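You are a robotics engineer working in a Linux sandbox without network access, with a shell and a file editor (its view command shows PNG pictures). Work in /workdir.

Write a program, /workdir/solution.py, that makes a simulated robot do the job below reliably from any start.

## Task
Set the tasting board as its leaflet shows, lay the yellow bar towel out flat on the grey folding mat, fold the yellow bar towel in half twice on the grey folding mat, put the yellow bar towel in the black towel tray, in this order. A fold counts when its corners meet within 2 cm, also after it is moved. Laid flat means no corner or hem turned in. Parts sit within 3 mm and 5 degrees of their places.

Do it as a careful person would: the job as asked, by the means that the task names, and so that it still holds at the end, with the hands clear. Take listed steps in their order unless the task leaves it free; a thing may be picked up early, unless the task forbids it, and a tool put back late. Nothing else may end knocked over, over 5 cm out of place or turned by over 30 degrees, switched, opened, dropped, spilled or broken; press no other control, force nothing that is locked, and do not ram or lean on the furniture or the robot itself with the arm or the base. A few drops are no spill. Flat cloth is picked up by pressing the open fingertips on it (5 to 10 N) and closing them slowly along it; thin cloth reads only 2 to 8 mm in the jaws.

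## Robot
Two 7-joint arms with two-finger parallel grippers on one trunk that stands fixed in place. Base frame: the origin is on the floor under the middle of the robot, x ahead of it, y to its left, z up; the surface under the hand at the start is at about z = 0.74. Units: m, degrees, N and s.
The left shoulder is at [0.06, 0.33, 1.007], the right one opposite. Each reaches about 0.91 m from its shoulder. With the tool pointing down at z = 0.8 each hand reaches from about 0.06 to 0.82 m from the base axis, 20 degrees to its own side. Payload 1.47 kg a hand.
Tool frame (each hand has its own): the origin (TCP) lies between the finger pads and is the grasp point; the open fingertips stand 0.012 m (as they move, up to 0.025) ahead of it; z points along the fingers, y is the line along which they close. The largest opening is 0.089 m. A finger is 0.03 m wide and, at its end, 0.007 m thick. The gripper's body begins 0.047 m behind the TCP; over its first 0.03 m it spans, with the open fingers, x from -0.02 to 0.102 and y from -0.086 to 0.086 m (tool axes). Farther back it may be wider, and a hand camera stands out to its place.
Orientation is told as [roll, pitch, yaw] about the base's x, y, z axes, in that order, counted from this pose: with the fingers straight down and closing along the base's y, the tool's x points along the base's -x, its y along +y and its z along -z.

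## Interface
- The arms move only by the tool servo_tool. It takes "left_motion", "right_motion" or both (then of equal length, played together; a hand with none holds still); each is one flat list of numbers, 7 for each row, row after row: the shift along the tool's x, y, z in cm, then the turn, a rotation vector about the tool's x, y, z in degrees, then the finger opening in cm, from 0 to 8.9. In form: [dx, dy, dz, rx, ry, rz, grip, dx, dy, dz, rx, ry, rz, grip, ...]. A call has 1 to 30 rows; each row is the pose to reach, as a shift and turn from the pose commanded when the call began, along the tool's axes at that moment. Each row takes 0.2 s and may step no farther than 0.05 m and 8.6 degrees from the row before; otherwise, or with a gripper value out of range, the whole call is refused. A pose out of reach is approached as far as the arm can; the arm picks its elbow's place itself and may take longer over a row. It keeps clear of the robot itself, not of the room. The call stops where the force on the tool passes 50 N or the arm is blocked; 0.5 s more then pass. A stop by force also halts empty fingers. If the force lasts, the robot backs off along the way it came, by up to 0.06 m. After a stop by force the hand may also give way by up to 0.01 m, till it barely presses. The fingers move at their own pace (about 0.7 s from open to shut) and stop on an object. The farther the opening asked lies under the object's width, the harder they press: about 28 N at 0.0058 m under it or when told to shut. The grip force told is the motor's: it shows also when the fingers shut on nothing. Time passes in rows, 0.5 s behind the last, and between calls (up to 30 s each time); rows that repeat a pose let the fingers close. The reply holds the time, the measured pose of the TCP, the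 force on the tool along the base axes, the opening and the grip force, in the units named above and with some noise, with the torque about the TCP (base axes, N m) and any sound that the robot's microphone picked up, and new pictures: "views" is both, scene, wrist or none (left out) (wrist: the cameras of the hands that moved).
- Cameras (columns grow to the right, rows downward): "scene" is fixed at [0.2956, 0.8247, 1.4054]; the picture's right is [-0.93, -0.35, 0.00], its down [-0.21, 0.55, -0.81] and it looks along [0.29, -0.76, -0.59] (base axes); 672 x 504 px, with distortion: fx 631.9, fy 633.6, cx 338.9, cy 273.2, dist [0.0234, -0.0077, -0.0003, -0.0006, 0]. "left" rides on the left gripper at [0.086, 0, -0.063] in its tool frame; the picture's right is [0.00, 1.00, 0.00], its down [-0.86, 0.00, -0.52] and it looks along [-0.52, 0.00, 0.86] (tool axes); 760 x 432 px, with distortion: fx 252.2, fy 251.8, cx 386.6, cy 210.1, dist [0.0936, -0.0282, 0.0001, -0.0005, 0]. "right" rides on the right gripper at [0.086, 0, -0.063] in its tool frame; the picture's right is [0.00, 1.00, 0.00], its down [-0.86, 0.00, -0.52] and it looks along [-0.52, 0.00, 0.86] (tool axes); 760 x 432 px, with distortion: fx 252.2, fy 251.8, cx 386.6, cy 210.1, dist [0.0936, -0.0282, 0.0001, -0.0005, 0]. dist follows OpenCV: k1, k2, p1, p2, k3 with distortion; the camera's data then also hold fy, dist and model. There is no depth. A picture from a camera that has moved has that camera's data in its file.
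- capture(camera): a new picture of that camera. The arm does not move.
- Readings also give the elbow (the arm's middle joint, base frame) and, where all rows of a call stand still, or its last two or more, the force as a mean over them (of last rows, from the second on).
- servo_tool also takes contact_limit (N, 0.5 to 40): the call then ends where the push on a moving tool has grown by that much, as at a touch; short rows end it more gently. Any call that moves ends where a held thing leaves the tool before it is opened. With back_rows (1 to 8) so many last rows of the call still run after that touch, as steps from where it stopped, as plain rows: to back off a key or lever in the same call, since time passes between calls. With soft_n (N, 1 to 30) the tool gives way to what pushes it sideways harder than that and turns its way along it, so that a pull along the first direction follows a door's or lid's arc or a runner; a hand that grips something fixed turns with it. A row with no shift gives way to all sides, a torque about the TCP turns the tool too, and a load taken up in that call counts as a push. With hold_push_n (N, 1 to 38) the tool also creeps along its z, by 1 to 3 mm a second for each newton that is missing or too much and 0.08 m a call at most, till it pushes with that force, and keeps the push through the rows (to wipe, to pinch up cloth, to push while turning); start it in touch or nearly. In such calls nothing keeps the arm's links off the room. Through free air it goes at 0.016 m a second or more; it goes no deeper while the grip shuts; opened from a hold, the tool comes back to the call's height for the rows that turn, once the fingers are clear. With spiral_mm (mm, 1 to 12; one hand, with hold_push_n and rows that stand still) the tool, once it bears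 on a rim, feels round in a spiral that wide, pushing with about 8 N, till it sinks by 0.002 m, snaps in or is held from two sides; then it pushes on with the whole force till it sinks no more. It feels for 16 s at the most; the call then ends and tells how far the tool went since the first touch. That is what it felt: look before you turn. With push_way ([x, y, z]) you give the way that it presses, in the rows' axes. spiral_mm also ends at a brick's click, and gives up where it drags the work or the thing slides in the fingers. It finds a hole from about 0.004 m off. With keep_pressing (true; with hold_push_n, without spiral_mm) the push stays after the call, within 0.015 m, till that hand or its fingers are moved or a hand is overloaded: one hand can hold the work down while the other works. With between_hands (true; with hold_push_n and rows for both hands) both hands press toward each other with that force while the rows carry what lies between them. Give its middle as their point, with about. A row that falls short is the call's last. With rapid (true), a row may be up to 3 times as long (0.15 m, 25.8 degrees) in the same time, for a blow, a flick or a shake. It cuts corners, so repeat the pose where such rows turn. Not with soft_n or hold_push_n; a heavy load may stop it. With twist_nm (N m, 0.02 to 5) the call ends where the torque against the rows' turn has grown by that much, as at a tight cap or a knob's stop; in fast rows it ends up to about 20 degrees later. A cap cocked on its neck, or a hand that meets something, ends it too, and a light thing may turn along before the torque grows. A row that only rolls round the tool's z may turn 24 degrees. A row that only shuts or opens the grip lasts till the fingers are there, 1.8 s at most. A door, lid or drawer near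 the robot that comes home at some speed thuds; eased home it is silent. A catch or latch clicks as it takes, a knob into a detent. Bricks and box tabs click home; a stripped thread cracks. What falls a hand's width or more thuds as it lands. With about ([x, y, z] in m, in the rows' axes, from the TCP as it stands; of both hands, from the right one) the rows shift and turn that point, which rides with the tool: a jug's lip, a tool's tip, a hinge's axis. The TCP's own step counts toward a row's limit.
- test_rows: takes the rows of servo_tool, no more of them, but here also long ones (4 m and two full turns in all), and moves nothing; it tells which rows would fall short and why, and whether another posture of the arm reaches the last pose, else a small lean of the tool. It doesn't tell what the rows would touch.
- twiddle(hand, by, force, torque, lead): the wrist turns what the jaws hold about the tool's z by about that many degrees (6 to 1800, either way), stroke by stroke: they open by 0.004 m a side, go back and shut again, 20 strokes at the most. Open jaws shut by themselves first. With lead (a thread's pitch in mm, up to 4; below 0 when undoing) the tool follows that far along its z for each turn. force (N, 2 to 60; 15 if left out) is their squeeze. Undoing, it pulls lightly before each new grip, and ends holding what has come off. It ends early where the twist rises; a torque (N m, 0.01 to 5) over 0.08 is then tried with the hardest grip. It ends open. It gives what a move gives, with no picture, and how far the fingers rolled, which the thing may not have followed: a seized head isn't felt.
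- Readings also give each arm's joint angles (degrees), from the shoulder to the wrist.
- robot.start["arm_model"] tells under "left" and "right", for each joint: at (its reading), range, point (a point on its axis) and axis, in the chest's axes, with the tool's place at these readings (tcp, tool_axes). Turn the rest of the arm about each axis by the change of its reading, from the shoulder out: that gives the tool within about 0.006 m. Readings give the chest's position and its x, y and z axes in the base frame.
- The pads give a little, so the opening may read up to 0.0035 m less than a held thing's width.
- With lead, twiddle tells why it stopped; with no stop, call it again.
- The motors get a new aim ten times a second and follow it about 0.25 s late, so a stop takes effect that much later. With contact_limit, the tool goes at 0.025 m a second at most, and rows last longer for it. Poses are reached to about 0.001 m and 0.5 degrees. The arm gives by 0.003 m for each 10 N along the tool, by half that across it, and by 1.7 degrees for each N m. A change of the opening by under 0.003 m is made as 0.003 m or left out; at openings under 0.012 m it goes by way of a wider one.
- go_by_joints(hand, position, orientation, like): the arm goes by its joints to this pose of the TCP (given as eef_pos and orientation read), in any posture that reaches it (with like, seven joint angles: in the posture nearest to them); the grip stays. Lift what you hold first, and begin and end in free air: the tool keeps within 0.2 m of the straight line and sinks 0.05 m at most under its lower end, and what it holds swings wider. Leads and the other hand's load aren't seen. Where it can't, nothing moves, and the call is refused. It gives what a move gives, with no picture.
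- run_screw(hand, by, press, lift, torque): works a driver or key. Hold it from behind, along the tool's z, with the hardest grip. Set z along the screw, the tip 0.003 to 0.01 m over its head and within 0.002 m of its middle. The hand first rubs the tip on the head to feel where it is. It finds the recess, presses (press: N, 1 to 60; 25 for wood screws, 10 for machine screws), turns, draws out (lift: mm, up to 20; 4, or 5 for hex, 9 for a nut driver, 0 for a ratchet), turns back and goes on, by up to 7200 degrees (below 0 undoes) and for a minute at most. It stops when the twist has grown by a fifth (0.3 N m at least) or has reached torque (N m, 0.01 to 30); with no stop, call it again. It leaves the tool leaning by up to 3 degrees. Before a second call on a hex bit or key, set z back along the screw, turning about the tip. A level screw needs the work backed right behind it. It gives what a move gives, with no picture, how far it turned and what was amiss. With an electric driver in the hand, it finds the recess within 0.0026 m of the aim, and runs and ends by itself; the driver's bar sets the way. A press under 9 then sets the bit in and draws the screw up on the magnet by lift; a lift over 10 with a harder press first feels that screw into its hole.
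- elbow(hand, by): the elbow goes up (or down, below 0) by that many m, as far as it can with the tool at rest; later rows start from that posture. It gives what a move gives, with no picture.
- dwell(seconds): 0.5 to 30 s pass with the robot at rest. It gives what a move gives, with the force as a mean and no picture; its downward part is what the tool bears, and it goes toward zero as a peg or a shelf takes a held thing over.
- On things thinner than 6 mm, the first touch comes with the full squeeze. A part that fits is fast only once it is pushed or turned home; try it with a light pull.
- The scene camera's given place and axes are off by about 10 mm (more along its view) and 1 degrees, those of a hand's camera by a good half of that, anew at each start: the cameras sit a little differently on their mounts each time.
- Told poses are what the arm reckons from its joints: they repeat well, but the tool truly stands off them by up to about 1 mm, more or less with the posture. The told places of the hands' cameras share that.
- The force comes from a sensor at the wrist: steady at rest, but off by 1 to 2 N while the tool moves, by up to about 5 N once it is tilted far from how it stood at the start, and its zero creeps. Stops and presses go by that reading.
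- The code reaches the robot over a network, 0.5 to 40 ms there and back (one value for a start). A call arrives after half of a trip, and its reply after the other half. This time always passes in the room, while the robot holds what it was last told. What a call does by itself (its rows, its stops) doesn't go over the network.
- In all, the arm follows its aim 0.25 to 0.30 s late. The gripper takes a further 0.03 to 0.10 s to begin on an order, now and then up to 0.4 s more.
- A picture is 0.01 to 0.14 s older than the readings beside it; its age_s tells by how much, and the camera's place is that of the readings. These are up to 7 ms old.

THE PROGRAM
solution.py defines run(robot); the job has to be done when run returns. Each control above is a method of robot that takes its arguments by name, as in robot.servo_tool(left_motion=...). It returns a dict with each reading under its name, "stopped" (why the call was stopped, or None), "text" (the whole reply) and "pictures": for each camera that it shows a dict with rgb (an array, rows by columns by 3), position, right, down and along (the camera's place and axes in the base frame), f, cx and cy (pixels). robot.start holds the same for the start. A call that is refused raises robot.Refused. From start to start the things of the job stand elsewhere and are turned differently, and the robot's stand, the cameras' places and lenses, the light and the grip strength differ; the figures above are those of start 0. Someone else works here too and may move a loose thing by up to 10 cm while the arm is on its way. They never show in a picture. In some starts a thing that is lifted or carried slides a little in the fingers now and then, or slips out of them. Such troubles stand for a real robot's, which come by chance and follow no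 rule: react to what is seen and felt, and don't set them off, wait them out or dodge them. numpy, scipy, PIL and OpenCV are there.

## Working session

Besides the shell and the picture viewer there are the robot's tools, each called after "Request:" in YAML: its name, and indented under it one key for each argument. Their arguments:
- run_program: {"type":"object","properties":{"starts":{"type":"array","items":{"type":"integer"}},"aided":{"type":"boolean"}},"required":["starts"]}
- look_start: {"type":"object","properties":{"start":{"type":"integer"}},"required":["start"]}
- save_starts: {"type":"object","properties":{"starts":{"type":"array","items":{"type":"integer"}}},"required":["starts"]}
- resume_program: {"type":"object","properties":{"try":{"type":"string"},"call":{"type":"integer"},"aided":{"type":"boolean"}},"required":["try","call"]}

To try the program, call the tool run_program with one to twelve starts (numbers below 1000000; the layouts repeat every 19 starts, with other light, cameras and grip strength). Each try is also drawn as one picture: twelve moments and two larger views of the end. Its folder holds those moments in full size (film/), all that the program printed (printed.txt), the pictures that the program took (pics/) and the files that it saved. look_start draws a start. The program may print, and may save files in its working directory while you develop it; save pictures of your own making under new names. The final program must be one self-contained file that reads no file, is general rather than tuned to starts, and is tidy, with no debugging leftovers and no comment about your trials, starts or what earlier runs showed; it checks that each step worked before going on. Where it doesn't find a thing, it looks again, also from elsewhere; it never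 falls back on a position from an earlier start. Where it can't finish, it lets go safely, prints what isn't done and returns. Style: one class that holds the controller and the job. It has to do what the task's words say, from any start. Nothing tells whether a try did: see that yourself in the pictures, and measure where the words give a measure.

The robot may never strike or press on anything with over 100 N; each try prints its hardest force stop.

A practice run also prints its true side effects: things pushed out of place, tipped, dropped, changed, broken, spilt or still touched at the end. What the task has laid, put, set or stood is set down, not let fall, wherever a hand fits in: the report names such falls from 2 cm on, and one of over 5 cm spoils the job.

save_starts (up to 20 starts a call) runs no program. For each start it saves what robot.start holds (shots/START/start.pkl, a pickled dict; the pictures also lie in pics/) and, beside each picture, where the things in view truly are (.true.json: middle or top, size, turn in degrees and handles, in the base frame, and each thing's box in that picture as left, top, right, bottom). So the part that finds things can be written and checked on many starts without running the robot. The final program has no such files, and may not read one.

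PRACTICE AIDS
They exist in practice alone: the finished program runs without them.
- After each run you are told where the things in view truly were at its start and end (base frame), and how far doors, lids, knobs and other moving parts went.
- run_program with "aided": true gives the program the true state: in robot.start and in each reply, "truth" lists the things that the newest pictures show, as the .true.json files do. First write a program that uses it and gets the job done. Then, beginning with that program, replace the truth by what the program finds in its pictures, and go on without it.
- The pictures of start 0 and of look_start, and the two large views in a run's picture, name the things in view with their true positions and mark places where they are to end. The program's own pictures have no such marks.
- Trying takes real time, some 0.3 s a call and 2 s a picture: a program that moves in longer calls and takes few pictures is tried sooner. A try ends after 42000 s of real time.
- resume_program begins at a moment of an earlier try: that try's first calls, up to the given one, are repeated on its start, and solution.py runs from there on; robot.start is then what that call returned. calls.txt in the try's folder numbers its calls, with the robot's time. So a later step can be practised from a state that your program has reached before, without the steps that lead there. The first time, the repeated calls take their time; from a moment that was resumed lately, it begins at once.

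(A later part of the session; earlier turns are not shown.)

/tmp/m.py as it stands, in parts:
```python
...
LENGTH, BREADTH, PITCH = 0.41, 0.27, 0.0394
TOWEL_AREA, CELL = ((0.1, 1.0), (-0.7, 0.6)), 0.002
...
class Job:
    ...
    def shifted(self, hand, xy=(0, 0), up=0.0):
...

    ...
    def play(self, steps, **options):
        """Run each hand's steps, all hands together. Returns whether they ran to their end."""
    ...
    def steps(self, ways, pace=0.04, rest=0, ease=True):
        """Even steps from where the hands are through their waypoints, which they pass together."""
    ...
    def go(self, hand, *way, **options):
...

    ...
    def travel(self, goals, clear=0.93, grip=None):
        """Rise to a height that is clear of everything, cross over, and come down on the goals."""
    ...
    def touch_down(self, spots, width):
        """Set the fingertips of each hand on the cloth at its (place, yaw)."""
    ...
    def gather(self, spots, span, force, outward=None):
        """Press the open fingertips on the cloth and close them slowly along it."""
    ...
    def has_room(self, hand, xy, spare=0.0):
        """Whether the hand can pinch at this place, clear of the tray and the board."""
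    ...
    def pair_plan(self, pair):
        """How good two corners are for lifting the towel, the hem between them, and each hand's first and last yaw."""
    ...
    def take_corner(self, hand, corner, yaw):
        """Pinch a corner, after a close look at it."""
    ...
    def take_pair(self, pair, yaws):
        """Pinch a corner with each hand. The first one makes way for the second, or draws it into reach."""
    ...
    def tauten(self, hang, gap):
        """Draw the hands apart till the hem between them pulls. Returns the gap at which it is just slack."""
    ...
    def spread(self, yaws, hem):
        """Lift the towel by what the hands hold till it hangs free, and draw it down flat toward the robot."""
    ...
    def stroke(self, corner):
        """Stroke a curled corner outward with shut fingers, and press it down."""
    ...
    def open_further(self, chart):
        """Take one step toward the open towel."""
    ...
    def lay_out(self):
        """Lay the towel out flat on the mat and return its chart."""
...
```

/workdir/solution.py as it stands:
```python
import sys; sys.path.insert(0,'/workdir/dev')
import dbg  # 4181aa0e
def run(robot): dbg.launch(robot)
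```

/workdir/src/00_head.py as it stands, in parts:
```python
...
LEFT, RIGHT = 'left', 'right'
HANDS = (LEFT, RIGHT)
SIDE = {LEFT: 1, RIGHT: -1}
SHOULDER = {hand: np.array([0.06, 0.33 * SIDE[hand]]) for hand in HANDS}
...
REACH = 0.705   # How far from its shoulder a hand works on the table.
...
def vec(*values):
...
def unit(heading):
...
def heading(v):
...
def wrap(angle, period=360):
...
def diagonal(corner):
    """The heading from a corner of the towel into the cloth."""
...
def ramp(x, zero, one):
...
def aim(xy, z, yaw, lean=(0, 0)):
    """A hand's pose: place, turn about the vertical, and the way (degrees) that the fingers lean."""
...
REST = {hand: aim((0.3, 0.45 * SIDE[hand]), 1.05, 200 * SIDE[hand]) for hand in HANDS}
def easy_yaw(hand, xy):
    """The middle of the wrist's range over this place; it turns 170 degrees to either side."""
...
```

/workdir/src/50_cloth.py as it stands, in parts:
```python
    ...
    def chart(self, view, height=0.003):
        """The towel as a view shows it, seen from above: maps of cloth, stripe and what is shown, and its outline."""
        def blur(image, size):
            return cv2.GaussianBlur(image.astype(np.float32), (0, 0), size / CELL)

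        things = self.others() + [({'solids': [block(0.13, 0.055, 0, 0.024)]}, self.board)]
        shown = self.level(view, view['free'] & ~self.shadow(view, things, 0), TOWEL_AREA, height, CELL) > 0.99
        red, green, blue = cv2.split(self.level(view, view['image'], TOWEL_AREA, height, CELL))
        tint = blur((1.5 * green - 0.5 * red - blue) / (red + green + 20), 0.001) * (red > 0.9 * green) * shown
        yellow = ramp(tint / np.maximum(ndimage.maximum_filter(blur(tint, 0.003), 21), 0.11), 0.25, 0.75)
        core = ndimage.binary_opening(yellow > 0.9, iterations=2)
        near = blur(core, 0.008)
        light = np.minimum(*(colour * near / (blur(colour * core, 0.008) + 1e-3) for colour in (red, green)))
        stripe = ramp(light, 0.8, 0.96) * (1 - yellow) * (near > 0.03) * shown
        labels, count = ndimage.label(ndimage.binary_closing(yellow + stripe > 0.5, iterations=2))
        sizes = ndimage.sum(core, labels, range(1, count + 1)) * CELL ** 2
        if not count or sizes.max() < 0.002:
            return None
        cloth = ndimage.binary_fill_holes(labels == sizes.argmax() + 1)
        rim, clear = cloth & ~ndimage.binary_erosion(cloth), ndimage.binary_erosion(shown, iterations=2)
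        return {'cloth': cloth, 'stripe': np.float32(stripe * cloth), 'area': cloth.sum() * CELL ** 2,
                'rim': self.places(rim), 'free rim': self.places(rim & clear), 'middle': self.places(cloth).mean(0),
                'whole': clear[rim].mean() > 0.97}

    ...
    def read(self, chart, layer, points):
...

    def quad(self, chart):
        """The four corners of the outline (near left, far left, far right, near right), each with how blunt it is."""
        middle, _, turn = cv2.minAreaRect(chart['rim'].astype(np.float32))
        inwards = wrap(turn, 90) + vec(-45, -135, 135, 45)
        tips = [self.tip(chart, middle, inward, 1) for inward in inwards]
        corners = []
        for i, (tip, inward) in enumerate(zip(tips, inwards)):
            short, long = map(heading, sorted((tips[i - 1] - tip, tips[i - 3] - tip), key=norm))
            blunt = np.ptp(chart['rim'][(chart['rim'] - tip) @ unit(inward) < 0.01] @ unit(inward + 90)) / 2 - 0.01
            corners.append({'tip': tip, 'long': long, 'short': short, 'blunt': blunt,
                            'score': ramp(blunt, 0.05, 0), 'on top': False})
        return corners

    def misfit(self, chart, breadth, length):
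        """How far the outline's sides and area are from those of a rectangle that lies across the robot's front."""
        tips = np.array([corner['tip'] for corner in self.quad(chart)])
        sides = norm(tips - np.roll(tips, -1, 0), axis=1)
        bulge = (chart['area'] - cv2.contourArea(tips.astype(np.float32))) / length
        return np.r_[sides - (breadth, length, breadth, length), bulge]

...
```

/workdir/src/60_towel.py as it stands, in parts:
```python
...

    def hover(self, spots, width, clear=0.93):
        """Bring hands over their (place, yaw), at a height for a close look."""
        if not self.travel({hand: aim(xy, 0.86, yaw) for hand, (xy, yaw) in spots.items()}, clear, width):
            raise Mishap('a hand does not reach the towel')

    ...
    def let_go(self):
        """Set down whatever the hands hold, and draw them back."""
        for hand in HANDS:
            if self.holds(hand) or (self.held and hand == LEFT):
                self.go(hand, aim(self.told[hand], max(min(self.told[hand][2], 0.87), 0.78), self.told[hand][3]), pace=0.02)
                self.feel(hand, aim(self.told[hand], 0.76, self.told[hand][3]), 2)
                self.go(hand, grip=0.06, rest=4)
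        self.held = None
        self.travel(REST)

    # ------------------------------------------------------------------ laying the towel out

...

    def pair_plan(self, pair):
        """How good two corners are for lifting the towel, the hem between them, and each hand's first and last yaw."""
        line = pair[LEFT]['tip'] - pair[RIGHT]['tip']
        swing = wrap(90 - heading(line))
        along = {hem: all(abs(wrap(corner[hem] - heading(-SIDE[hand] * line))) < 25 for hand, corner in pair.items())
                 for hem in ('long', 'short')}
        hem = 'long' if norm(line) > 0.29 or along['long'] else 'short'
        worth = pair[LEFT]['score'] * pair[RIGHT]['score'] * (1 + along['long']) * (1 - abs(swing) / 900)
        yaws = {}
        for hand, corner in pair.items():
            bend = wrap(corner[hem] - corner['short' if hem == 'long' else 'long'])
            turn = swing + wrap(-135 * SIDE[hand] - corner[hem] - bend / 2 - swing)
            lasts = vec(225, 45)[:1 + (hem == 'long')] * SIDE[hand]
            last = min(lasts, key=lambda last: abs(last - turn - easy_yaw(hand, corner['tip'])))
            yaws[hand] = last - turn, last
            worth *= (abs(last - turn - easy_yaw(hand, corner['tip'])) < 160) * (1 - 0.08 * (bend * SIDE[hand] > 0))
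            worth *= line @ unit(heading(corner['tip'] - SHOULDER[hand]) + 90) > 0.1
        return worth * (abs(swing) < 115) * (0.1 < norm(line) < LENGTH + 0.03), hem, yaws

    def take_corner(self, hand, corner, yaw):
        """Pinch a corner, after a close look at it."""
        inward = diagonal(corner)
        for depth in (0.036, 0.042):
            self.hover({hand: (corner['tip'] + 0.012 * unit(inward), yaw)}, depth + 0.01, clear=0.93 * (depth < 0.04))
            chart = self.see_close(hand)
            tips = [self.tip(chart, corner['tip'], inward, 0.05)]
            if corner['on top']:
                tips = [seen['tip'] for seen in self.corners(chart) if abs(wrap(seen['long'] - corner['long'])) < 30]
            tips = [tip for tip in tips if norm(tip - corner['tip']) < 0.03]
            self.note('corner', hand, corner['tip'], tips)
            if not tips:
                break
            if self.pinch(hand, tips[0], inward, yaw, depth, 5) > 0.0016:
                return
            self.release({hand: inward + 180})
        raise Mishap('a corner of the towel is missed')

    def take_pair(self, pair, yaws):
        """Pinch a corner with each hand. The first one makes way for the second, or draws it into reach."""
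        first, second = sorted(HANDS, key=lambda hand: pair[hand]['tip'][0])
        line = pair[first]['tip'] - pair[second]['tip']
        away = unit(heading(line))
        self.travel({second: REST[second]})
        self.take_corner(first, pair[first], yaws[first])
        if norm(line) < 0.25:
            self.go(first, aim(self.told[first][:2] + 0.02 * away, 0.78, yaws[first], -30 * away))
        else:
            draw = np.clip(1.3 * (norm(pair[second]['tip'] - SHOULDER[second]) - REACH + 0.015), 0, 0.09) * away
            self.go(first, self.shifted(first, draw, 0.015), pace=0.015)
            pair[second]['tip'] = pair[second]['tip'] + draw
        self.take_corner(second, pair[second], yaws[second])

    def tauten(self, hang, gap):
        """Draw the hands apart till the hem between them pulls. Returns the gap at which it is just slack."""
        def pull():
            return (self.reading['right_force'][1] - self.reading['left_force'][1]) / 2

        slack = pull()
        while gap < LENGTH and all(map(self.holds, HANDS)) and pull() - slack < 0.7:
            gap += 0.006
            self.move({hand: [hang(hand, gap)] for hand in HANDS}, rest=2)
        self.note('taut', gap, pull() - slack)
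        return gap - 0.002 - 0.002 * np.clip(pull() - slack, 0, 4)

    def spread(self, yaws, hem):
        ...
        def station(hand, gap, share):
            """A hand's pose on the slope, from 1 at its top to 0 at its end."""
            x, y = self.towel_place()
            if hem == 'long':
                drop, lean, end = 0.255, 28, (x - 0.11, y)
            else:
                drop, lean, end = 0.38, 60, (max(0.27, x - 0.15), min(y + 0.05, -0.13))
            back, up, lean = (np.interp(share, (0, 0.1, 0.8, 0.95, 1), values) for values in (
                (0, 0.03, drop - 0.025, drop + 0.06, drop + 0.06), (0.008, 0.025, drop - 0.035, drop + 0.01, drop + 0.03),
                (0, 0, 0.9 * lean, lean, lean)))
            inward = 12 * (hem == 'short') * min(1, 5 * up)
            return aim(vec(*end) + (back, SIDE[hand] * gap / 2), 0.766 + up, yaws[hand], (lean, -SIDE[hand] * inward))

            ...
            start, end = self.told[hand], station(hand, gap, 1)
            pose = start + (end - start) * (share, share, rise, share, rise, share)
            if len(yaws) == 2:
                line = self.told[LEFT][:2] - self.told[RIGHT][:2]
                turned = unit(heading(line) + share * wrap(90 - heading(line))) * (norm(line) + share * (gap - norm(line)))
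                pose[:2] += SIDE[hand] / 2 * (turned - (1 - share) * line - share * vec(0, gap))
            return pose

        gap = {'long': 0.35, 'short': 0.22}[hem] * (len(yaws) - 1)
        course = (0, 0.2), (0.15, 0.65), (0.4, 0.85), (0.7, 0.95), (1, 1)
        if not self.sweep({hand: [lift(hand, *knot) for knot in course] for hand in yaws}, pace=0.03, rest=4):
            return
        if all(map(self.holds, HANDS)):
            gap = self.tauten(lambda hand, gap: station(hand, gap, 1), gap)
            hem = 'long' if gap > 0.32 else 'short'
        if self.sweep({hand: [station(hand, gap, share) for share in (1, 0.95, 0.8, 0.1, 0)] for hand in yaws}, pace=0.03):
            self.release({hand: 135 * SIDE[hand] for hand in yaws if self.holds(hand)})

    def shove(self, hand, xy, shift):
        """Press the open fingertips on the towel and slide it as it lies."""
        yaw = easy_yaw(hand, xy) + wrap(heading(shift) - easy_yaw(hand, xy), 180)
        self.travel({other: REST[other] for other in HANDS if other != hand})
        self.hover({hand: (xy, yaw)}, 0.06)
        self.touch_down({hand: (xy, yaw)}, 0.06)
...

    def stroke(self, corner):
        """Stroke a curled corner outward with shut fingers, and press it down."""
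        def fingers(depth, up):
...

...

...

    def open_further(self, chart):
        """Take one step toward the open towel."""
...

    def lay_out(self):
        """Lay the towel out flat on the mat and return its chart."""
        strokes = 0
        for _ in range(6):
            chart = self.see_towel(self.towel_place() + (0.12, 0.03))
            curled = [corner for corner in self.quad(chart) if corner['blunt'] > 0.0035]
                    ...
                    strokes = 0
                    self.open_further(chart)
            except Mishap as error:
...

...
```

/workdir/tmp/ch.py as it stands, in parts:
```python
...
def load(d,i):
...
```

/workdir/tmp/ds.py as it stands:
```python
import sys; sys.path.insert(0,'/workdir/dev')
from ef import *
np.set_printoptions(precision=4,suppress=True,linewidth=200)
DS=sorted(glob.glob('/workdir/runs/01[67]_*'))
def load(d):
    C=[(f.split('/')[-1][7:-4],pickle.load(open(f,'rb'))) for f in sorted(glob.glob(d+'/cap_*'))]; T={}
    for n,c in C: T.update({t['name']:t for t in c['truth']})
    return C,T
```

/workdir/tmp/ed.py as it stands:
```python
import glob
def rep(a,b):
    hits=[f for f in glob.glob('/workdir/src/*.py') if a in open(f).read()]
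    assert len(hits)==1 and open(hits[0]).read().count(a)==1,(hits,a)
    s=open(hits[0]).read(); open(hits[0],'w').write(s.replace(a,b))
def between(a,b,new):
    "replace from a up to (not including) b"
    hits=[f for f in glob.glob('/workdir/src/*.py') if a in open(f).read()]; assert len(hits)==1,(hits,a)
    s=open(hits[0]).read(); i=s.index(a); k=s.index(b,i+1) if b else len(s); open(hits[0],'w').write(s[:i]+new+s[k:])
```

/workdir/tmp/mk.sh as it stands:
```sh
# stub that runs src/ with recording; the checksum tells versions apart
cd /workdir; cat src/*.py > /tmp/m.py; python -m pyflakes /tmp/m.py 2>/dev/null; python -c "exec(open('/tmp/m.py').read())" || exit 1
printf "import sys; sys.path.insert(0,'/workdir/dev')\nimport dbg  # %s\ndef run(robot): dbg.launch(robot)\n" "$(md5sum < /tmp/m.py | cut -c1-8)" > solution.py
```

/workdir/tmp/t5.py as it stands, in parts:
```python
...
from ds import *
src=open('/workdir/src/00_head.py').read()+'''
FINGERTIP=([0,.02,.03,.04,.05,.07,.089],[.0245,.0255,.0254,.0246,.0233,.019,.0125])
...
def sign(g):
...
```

View /workdir/tmp/o.png

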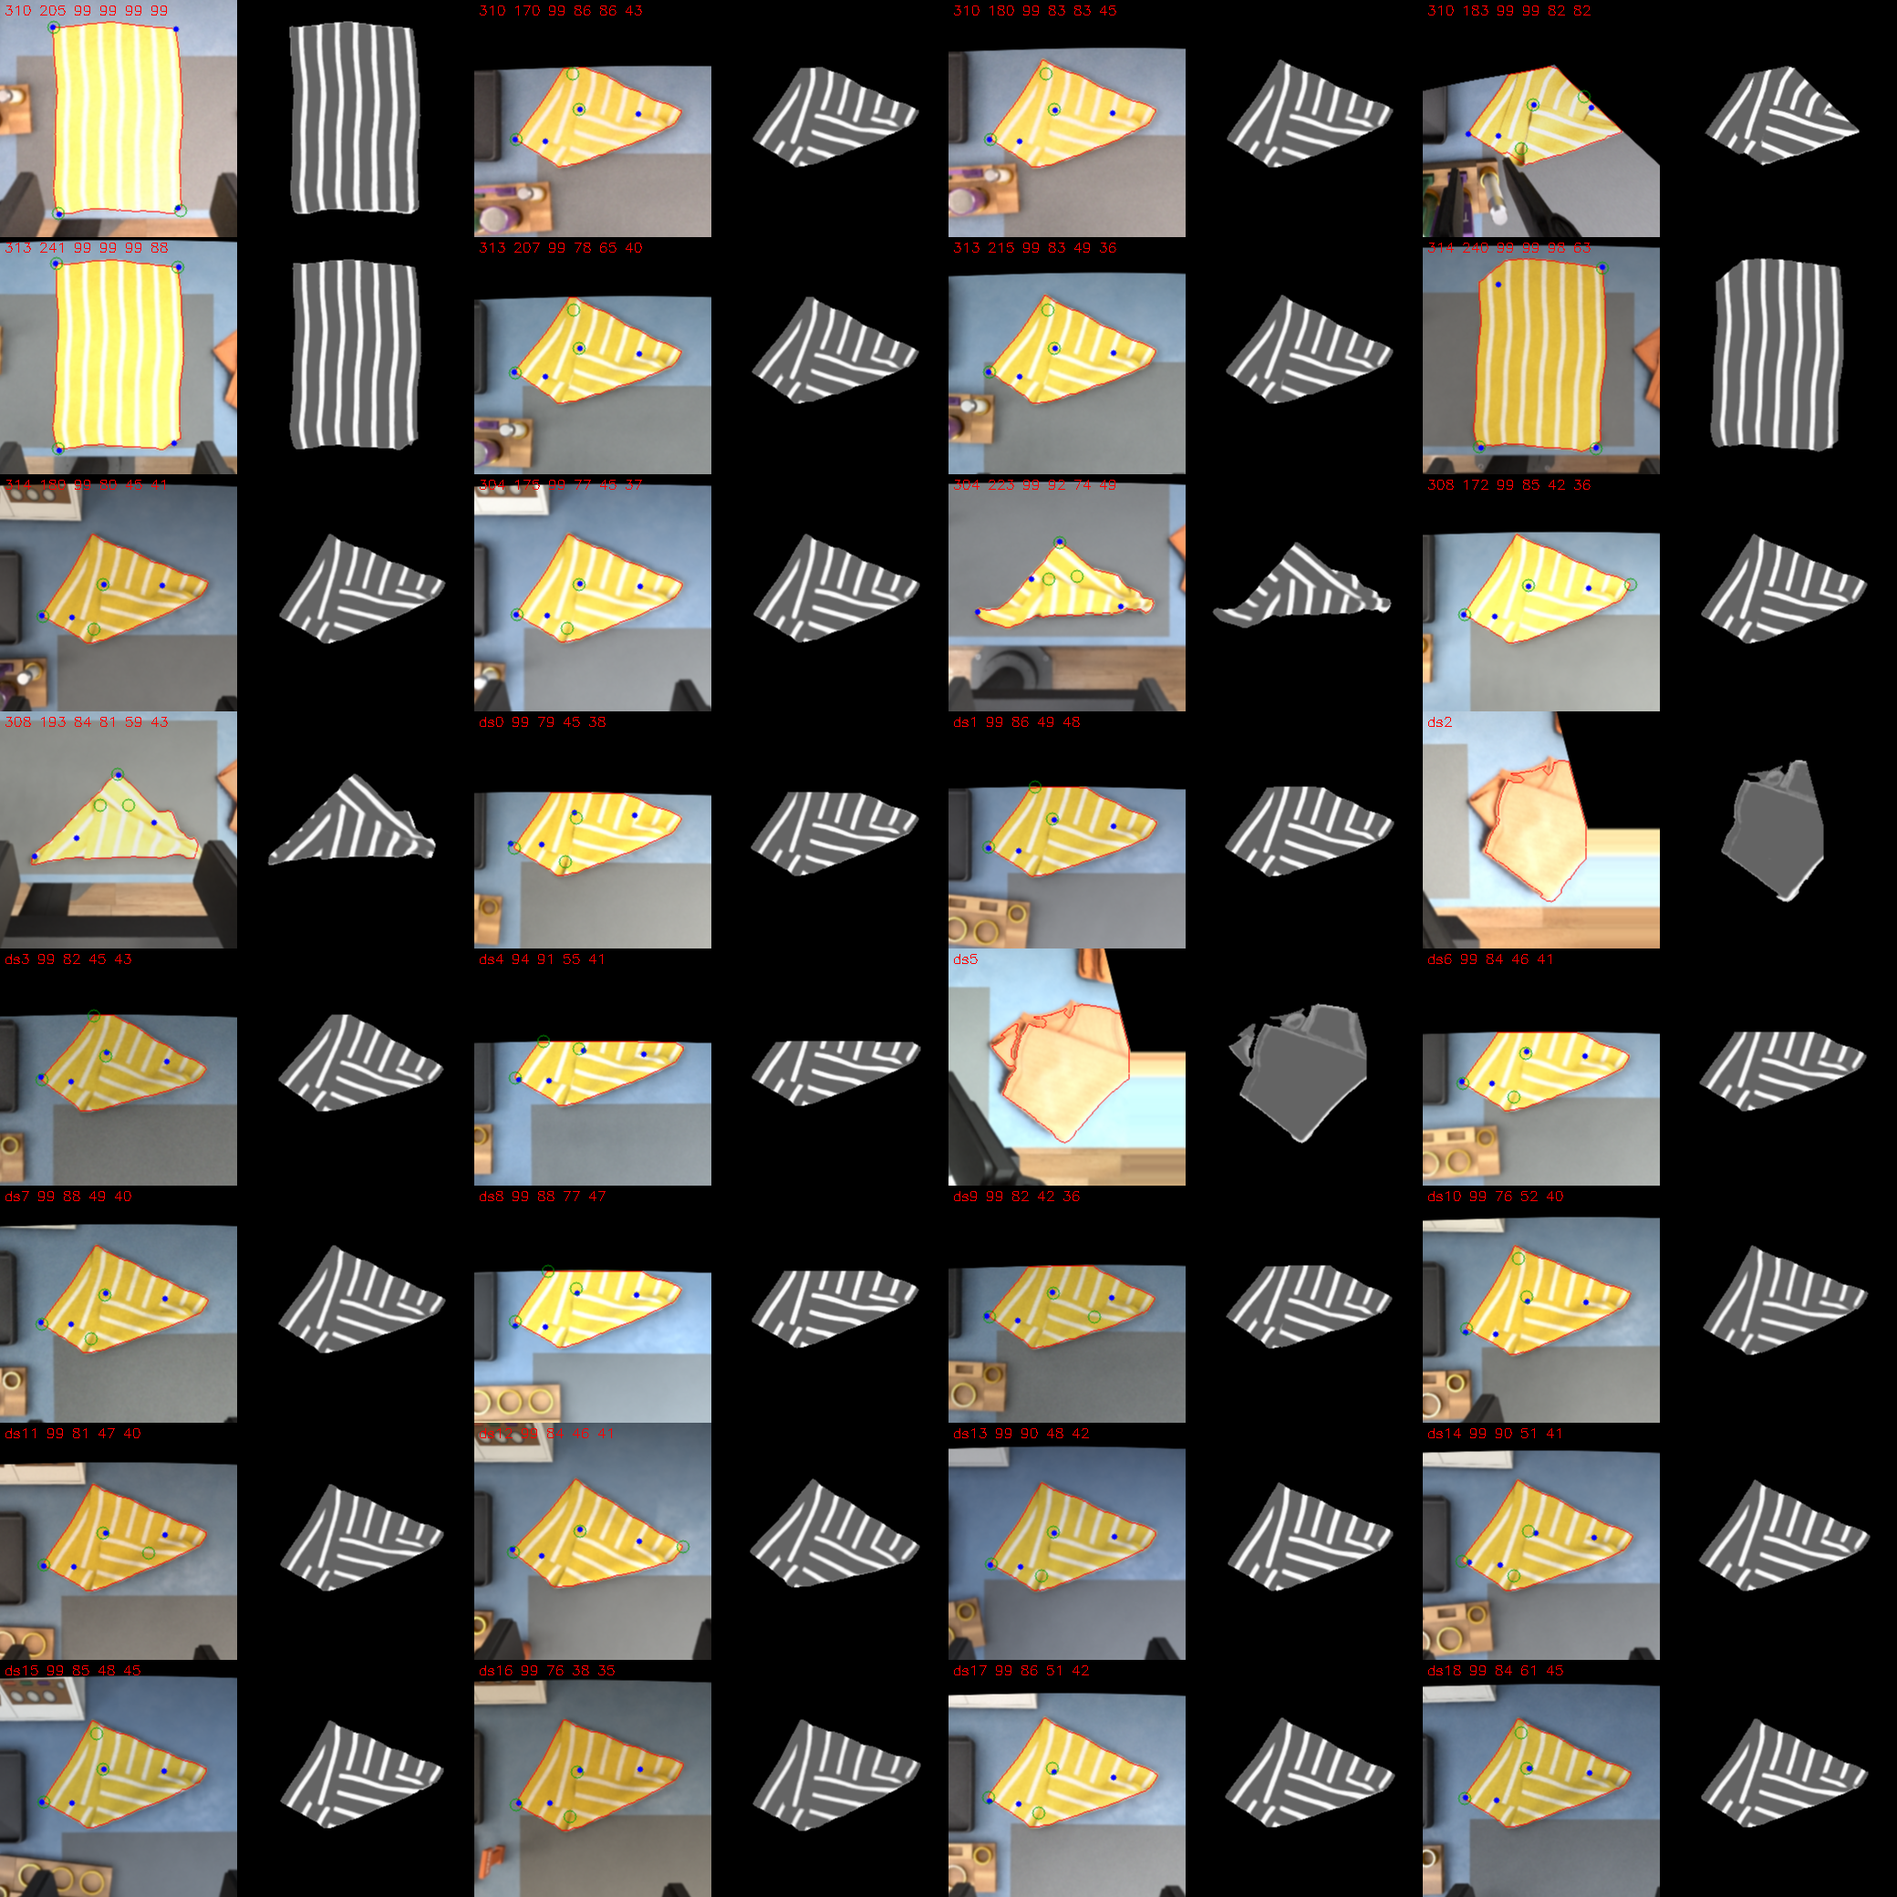

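```bash
cd /workdir/tmp; cat > e2.py <<'E'
from ed import *
rep("(1.5 * green - 0.5 * red - blue)","(1.8 * green - 0.8 * red - blue)")
rep("""        sizes = ndimage.sum(core, labels, range(1, count + 1)) * CELL ** 2
        if not count or sizes.max() < 0.002:
""","""        inside = ndimage.binary_erosion(labels, iterations=3) & (stripe > 0.8)
        sizes = np.minimum(*(ndimage.sum(part, labels, range(1, count + 1)) * CELL ** 2 for part in (core, 6 * inside)))
        if not count or sizes.max() < 0.002:
""")
between("    def quad(self, chart):","    def misfit(","""    def peak(self, chart, inward):
        \"\"\"The outline's foremost point against a heading, as a corner, with how much blunter than square it is.\"\"\"
        tip = self.tip(chart, chart['middle'], inward, 1)
        blunt = np.ptp(chart['rim'][(chart['rim'] - tip) @ unit(inward) < 0.01] @ unit(inward + 90)) / 2 - 0.01
        return {'tip': tip, 'long': inward + 45, 'short': inward - 45, 'blunt': blunt,
                'score': ramp(blunt, 0.06, 0), 'on top': False}

    def quad(self, chart):
        \"\"\"The four corners of the outline: near left, far left, far right, near right.\"\"\"
        turn = wrap(cv2.minAreaRect(chart['rim'].astype(np.float32))[2], 90)
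        corners = [self.peak(chart, turn + inward) for inward in (-45, -135, 135, 45)]
        for i, corner in enumerate(corners):
            sides = sorted((corners[k]['tip'] - corner['tip'] for k in (i - 1, i - 3)), key=norm)
            corner['short'], corner['long'] = map(heading, sides)
        return corners

    def likely_corners(self, chart):
        \"\"\"The corners that show as such, and the points of the outline, which may be corners that are rolled up.\"\"\"
        if min(abs(self.misfit(chart, *sides)).max() for sides in ((BREADTH, LENGTH), (LENGTH, BREADTH))) < 0.05:
            return self.quad(chart)
        corners = [corner for corner in self.corners(chart) if corner['score'] > 0.6]
        for peak in sorted((self.peak(chart, inward) for inward in range(0, 360, 10)), key=lambda peak: peak['blunt']):
            if all(norm(peak['tip'] - corner['tip']) > 0.05 for corner in corners):
                known = any(norm(peak['tip'] - tip) < 0.045 for tip in self.laid_corners)
                corners.append({**peak, 'score': peak['score'] * (0.9 if known else 0.4)})
        return corners

""")
rep("""        self.held = None

    # ------------------------------------------------------------------ arms""","""        self.held = None
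        self.laid_corners = []

    # ------------------------------------------------------------------ arms""") if 0 else None
s=open('/workdir/src/00_head.py').read(); open('/workdir/src/00_head.py','w').write(s.replace("        self.held = None\n","        self.held = None\n        self.laid_corners = []\n"))
between("    def pair_plan(self, pair):","    def take_corner(",'''    def pair_plan(self, pair):
        """How to lift the towel by two corners, and what that is worth.

        The plan names the hem between them, the hand that goes first, how far it draws the other corner
        into reach, the hand that still falls short if any, and each hand's first and last yaw.
        """
        line = pair[LEFT]['tip'] - pair[RIGHT]['tip']
        swing = wrap(90 - heading(line))
        arms = [np.linspace(SHOULDER[hand], pair[hand]['tip'], 20) for hand in HANDS]
        worth = pair[LEFT]['score'] * pair[RIGHT]['score'] * (1 - abs(swing) / 900) * (abs(swing) < 125)
        worth *= ramp(norm(arms[0][:, None] - arms[1], axis=2).min(), 0.08, 0.14)
        for hem, length, gain in (('long', LENGTH, 3), ('short', BREADTH, 1.2)):
            if all(abs(wrap(corner[hem] - heading(-SIDE[hand] * line))) < 20 for hand, corner in pair.items()):
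                worth *= gain if abs(norm(line) - length) < 0.06 else 0.5
        worth *= 0.5 if norm(line) > LENGTH + 0.03 else 1
        hem = 'long' if norm(line) > 0.3 else 'short'
        first, second = sorted(HANDS, key=lambda hand: pair[hand]['tip'][0])
        draws = np.outer(np.arange(0, 0.09 if norm(line) > 0.25 else 0.01, 0.01), SIDE[first] * unit(heading(line)))
        far = norm(pair[second]['tip'] + draws - SHOULDER[second], axis=1)
        draw = draws[np.maximum(far, REACH - 0.025).argmin()]
        short = first if norm(pair[first]['tip'] - SHOULDER[first]) > REACH else second if far.min() > REACH else None
        yaws = {}
        for hand, corner in pair.items():
            easy = easy_yaw(hand, corner['tip'])
            turn = swing + wrap(-135 * SIDE[hand] - diagonal(corner) - swing)
            last = min(vec(225, 45)[:1 + (hem == 'long')] * SIDE[hand], key=lambda last: abs(last - turn - easy))
            yaws[hand] = last - turn, last
            worth *= abs(last - turn - easy) < 160
        return {'worth': worth * (0.8 if short else 1), 'pair': pair, 'hem': hem, 'order': (first, second),
                'draw': draw, 'short': short, 'yaws': yaws}

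''')
between("    def take_pair(self","    def tauten(",'''    def take_pair(self, plan):
        """Pinch a corner with each hand. The first one makes way for the second, or draws it into reach."""
        pair, (first, second) = plan['pair'], plan['order']
        line = pair[first]['tip'] - pair[second]['tip']
        away = unit(heading(line))
        self.travel({second: REST[second]})
        self.take_corner(first, pair[first], plan['yaws'][first][0])
        if norm(line) < 0.25:
            self.go(first, aim(self.told[first][:2] + 0.02 * away, 0.78, self.told[first][3], -30 * away))
        else:
            self.go(first, self.shifted(first, plan['draw'], 0.015), pace=0.015)
        self.take_corner(second, {**pair[second], 'tip': pair[second]['tip'] + plan['draw']}, plan['yaws'][second][0])

''')
rep("while gap < LENGTH and","while gap < LENGTH + 0.03 and")
rep("(max(0.27, x - 0.15), min","(max(0.28, x - 0.15), min")
rep("""        gap = {'long': 0.35, 'short': 0.22}[hem] * (len(yaws) - 1)
""","""        gap = 0.2 if hem == 'short' else min(norm(self.told[LEFT][:2] - self.told[RIGHT][:2]), 0.35)
""")
between("    def shove(self","    def stroke(",'''    def inside(self, chart, hand):
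        """The places well inside the outline that a hand can work at; any in its reach if none is clear of things."""
        depth = ndimage.distance_transform_edt(chart['cloth']) * CELL
        places = self.places(depth > min(0.035, 0.7 * depth.max()))[::10]
        places = places[norm(places - SHOULDER[hand], axis=1) < REACH]
        roomy = [self.has_room(hand, place) for place in places]
        return places[roomy] if any(roomy) else places

    def shove(self, chart, hand, tip):
        """Press the open fingertips on the towel, and slide it as it lies till a corner is in the hand's reach."""
        way = heading(SHOULDER[hand] - tip)
        shift = (norm(SHOULDER[hand] - tip) - REACH + 0.015) * unit(way)
        xy = min(self.inside(chart, hand), key=lambda place: norm(place - tip - 0.06 * unit(way)), default=None)
        if xy is None:
            return self.fetch(chart)
        spot = {hand: (xy, easy_yaw(hand, xy) + wrap(way - easy_yaw(hand, xy), 180))}
        self.clear_way(hand)
        self.hover(spot, 0.06)
        self.touch_down(spot, 0.06)
        self.play(self.steps({hand: [self.told[hand], self.shifted(hand, shift)]}, pace=0.008), hold_push_n=6)
        self.go(hand, self.shifted(hand, up=0.08), pace=0.02)
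        self.laid_corners = [corner + shift for corner in self.laid_corners]

    def fetch(self, chart):
        """Pick the towel up anywhere with one hand, and draw it out on the mat."""
        hand = LEFT if chart['middle'][1] > 0 else RIGHT
        places = self.inside(chart, hand)
        if not len(places):
            raise RuntimeError('the towel is out of reach')
        spot = {hand: (places[self.dice.integers(len(places))], 225 * SIDE[hand])}
        self.clear_way(hand)
        self.hover(spot, 0.05)
        self.gather(spot, 0.05, 6)
        self.spread({hand: 225 * SIDE[hand]}, 'short')

''')
rep("    def hover(self, spots",'''    def clear_way(self, hand):
        self.travel({other: REST[other] for other in HANDS if other != hand})

    def hover(self, spots''')
rep("        self.travel({second: REST[second]})\n","        self.clear_way(first)\n")
rep("""        self.travel({other: REST[other] for other in HANDS if other != hand})
        for more""","""        self.clear_way(hand)
        for more""")
between("    def open_further(self","    def lay_out(",'''    def open_further(self, chart, chance):
        """Take one step toward the open towel; chance is how much the choice of corners is left to the dice."""
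        corners = self.likely_corners(chart)
        self.note('corners', [(c['tip'], round(float(c['score']), 2)) for c in corners[:6]])
        pairs = [dict(zip(HANDS, two)) for two in itertools.permutations(corners, 2)]
        plans = [self.pair_plan(pair) for pair in pairs
                 if all(self.has_room(hand, corner['tip'], 0.07) for hand, corner in pair.items())]
        plan = max(plans, key=lambda plan: plan['worth'] * (1 - chance * self.dice.random()), default={'worth': 0})
        if plan['worth'] < 0.05:
            self.note('fetch')
            return self.fetch(chart)
        self.note('pair', {k: v for k, v in plan.items() if k != 'pair'}, [c['tip'] for c in plan['pair'].values()])
        if plan['short']:
            return self.shove(chart, plan['short'], plan['pair'][plan['short']]['tip'])
        self.take_pair(plan)
        self.spread({hand: plan['yaws'][hand][1] for hand in HANDS}, plan['hem'])
        self.laid_corners = [self.told[hand][:2] for hand in HANDS if plan['pair'][hand]['score'] > 0.6]

''')
rep("        for _ in range(6):\n            chart = self.see_towel","        for turn in range(8):\n            chart = self.see_towel")
rep("self.open_further(chart)","self.open_further(chart, 0.8 * ramp(turn, 3, 8))")
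E
python e2.py; cd ..; sh tmp/mk.sh; cd tmp; python t1.py; cat > t2.py <<'E'
from ch import *
for d,ix in (('041_start310',(205,170,180)),('041_start313',(241,207,215,269)),('041_start314',(240,180,188)),('041_start304',(175,223,233)),('041_start308',(164,172,193)),('041_start300',(238,262))):
    for i in ix:
        j,v,tr=load(d,i); j.laid_corners=[]; ch=j.chart(v); cs=j.likely_corners(ch)
        nm=lambda c:('ABCD'[norm(tr[:,:2]-c['tip'],axis=1).argmin()] if norm(tr[:,:2]-c['tip'],axis=1).min()<.025 else '?')
        pairs=[dict(zip(HANDS,two)) for two in itertools.permutations(cs,2)]
        plans=sorted([j.pair_plan(p) for p in pairs if all(j.has_room(h,c['tip'],.07) for h,c in p.items())],key=lambda p:-p['worth'])
        print(d,i,' '.join('%s%d'%(nm(c),c['score']*99) for c in cs),'|',*['%s%s %.2f %s %s %s %s;'%(nm(p['pair'][LEFT]),nm(p['pair'][RIGHT]),p['worth'],p['hem'],p['short'],(p['draw']*1000).round(),np.round(list(p['yaws'].values())).ravel()) for p in plans[:2]])
E
python t2.py
```

```text
041_start310 205 A92 D99 C94 B86 | DA 2.52 long None [-80.  -2.] [ 225.  225. -224.  -45.]; AD 2.51 long None [-30.  -1.] [ 136.   45. -135. -225.];
041_start310 170 B99 ?93 A88 ?39 ?33 ?11 ?0 | AB 0.70 short right [-0.  0.] [ 282.  225. -149. -225.]; A? 0.35 long None [-0.  0.] [102.  45. -90. -45.];
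041_start310 180 B99 ?89 A84 ?39 ?32 ?0 | AB 0.83 short None [-0.  0.] [ 282.  225. -149. -225.]; A? 0.58 short right [-0.  0.] [ 282.  225. -146. -225.];
041_start313 241 A90 D99 C94 B75 | DA 2.48 long None [-50.  -0.] [ 224.  225. -223.  -45.]; AD 2.48 long None [-60.  -0.] [ 137.   45. -136. -225.];
041_start313 207 B99 A78 ?66 ?39 ?32 ?0 | AB 0.62 short right [-0.  0.] [ 279.  225. -150. -225.]; B? 0.32 short left [-0. -0.] [ 210.  225. -270. -225.];
041_start313 215 B99 A81 ?39 ?39 ?34 ?0 | AB 0.80 short None [-0.  0.] [ 280.  225. -151. -225.]; B? 0.40 short None [-0. -0.] [ 209.  225. -270. -225.];
041_start313 269 A92 D99 C94 B70 | AD 2.52 long None [-50.   4.] [ 133.   45. -142. -225.]; DA 2.50 long None [-80.   6.] [ 218.  225. -227.  -45.];
041_start314 240 A90 ?43 C95 B81 | A? 1.08 long None [-0.  0.] [ 133.   45. -134. -225.]; ?A 1.08 long None [-0.  0.] [ 226.  225. -227.  -45.];
041_start314 180 B99 A82 ?39 ?39 ?33 ?0 | AB 0.65 short right [-0.  0.] [ 284.  225. -145. -225.]; B? 0.40 short None [-0.  0.] [ 215.  225. -270. -225.];
041_start314 188 B99 A81 ?39 ?39 ?33 ?0 | AB 0.80 short None [-0.  0.] [ 285.  225. -145. -225.]; B? 0.40 short None [-0.  0.] [ 215.  225. -250. -225.];
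041_start304 175 B99 A77 ?39 ?39 ?32 ?4 ?0 | AB 0.61 short right [-0.  0.] [ 283.  225. -147. -225.]; A? 0.31 long None [-0.  0.] [ 103.   45. -250. -225.];
041_start304 223 B99 ?92 ?73 A39 ?39 ?32 | ?? 0.44 short None [-0. -0.] [ 221.  225. -230. -225.]; AB 0.38 short None [-0.  0.] [ 270.  225. -172. -225.];
041_start304 233 B96 ?92 ?65 A39 ?39 ?31 | ?? 0.37 short None [-0. -0.] [ 232.  225. -340. -225.]; AB 0.37 short None [-0.  0.] [ 250.  225. -162. -225.];
041_start308 164 B99 A79 ?39 ?39 ?34 ?0 | AB 0.63 short right [-0.  0.] [ 283.  225. -149. -225.]; A? 0.32 long None [-14.  79.] [ 103.   45. -240. -225.];
041_start308 172 B99 A85 ?39 ?39 ?32 ?0 | AB 0.84 short None [-0.  0.] [ 283.  225. -148. -225.]; A? 0.34 long None [-0.  0.] [103.  45. -90. -45.];
041_start308 193 ?84 ?81 B59 A39 ?38 ?37 ?11 | ?? 0.32 short None [-0. -0.] [ 216.  225. -330. -225.]; ?? 0.31 short None [-0. -0.] [ 139.  225. -330. -225.];
041_start300 238 B99 A85 ?39 ?39 ?33 | AB 0.84 short None [-0.  0.] [ 284.  225. -146. -225.]; B? 0.40 short None [-0. -0.] [ 214.  225. -240. -225.];
041_start300 262 A93 D99 C95 B86 | AD 2.55 long None [-0.  0.] [ 136.   45. -136. -225.]; DA 2.54 long None [-10.   0.] [ 224.  225. -224.  -45.];
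```

```bash
cd /workdir/tmp; cat > e3.py <<'E'
from ed import *
rep("""            turn = swing + wrap(-135 * SIDE[hand] - diagonal(corner) - swing)
""","""            bend = 90 * np.sign(wrap(corner[hem] - diagonal(corner)))
            turn = swing + wrap(-135 * SIDE[hand] - diagonal(corner) - bend - swing)
""")
rep("            worth *= abs(last - turn - easy) < 160\n","            worth *= (abs(last - turn - easy) < 160) * (0.93 if bend * SIDE[hand] > 0 else 1)\n")
rep("""        corners = [corner for corner in self.corners(chart) if corner['score'] > 0.6]
""","""        corners = [{**corner, 'score': corner['score'] ** (4 if corner['on top'] else 0.6)} for corner in self.corners(chart)]
        corners = [corner for corner in corners if corner['score'] > 0.66]
""")
rep("""                corners.append({**peak, 'score': peak['score'] * (0.9 if known else 0.4)})
""","""                peak['score'] *= 0.9 if known else 0.4
                corners += [peak, {**peak, 'long': peak['short'], 'short': peak['long']}]
""")
E
python e3.py; cd ..; sh tmp/mk.sh; cd tmp; python t2.py
```

```text
041_start310 205 A92 D99 C94 B86 | DA 2.52 long None [-80.  -2.] [ 135.  225. -134.  -45.]; AD 2.17 long None [-30.  -1.] [ 226.   45. -225. -225.];
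041_start310 170 B99 ?79 A92 ?39 ?39 ?33 ?33 ?11 ?11 ?0 ?0 | AB 0.68 short right [-0.  0.] [ 192.  225. -239. -225.]; A? 0.34 long None [-0.  0.] [ 192.   45. -180. -225.];
041_start310 180 B99 ?65 A90 ?39 ?39 ?32 ?32 ?0 ?0 | AB 0.82 short None [-0.  0.] [ 192.  225. -239. -225.]; A? 0.46 short right [-0.  0.] [ 192.  225.  -56. -225.];
041_start313 241 A90 D99 C94 B75 | DA 2.48 long None [-50.  -0.] [ 134.  225. -133.  -45.]; AD 2.14 long None [-60.  -0.] [ 227.   45. -226. -225.];
041_start313 207 B99 A86 ?39 ?39 ?38 ?38 ?32 ?32 ?0 ?0 | AB 0.63 short right [-0.  0.] [ 189.  225. -240. -225.]; A? 0.32 long None [-0.  0.] [ 189.   45. -180. -225.];
041_start313 215 B99 A87 ?39 ?39 ?39 ?39 ?34 ?34 ?0 ?0 | AB 0.81 short None [-0.  0.] [ 190.  225. -241. -225.]; B? 0.40 short None [-0. -0.] [ 119.  225. -180. -225.];
041_start313 269 A92 D99 C94 B70 | DA 2.50 long None [-80.   6.] [ 128.  225. -137.  -45.]; AD 2.18 long None [-50.   4.] [ 223.   45. -232. -225.];
041_start314 240 A90 ?43 C95 B81 | ?A 1.08 long None [-0.  0.] [ 136.  225. -137.  -45.]; A? 0.94 long None [-0.  0.] [ 223.   45. -224. -225.];
041_start314 180 B99 A88 ?39 ?39 ?39 ?39 ?33 ?33 ?0 ?0 | AB 0.65 short right [-0.  0.] [ 194.  225. -235. -225.]; B? 0.40 short None [-0.  0.] [ 125.  225. -180. -225.];
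041_start314 188 B99 A87 ?39 ?39 ?39 ?39 ?33 ?33 ?0 ?0 | AB 0.80 short None [-0.  0.] [ 195.  225. -235. -225.]; B? 0.40 short None [-0.  0.] [ 125.  225. -160. -225.];
041_start304 175 B99 A85 ?39 ?39 ?39 ?39 ?32 ?32 ?4 ?4 ?0 ?0 | AB 0.62 short right [-0.  0.] [ 193.  225. -237. -225.]; A? 0.31 long None [-0.  0.] [ 193.   45. -160. -225.];
041_start304 223 B99 ?75 A39 A39 ?39 ?39 ?32 ?32 ?0 ?0 | AB 0.36 short None [-0.  0.] [ 180.  225. -262. -225.]; ?B 0.34 short None [-0.  0.] [ 270.  225. -262. -225.];
041_start304 233 B97 ?75 A39 A39 ?39 ?39 ?31 ?31 | B? 0.38 short None [-0. -0.] [ 108.  225. -250. -225.]; AB 0.35 short None [-0.  0.] [ 160.  225. -252. -225.];
041_start308 164 B99 A86 ?39 ?39 ?39 ?39 ?34 ?34 ?0 ?0 | AB 0.63 short right [-0.  0.] [ 193.  225. -239. -225.]; A? 0.32 long None [-14.  79.] [ 193.   45. -150. -225.];
041_start308 172 B99 A90 ?39 ?39 ?39 ?39 ?32 ?32 ?0 ?0 | AB 0.83 short None [-0.  0.] [ 193.  225. -238. -225.]; A? 0.34 long None [-0.  0.] [ 193.   45. -180. -225.];
041_start308 193 B72 A39 A39 ?38 ?38 ?37 ?37 ?11 ?11 | A? 0.47 long None [-0.  0.] [  50.   45. -240. -225.]; AB 0.26 short None [-0.  0.] [ 230.  225. -267. -225.];
041_start300 238 B99 A90 ?39 ?39 ?39 ?39 ?33 ?33 | AB 0.83 short None [-0.  0.] [ 194.  225. -236. -225.]; B? 0.37 short None [-0. -0.] [ 124.  225. -330. -225.];
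041_start300 262 A93 D99 C95 B86 | DA 2.54 long None [-10.   0.] [ 134.  225. -134.  -45.]; AD 2.20 long None [-0.  0.] [ 226.   45. -226. -225.];
```

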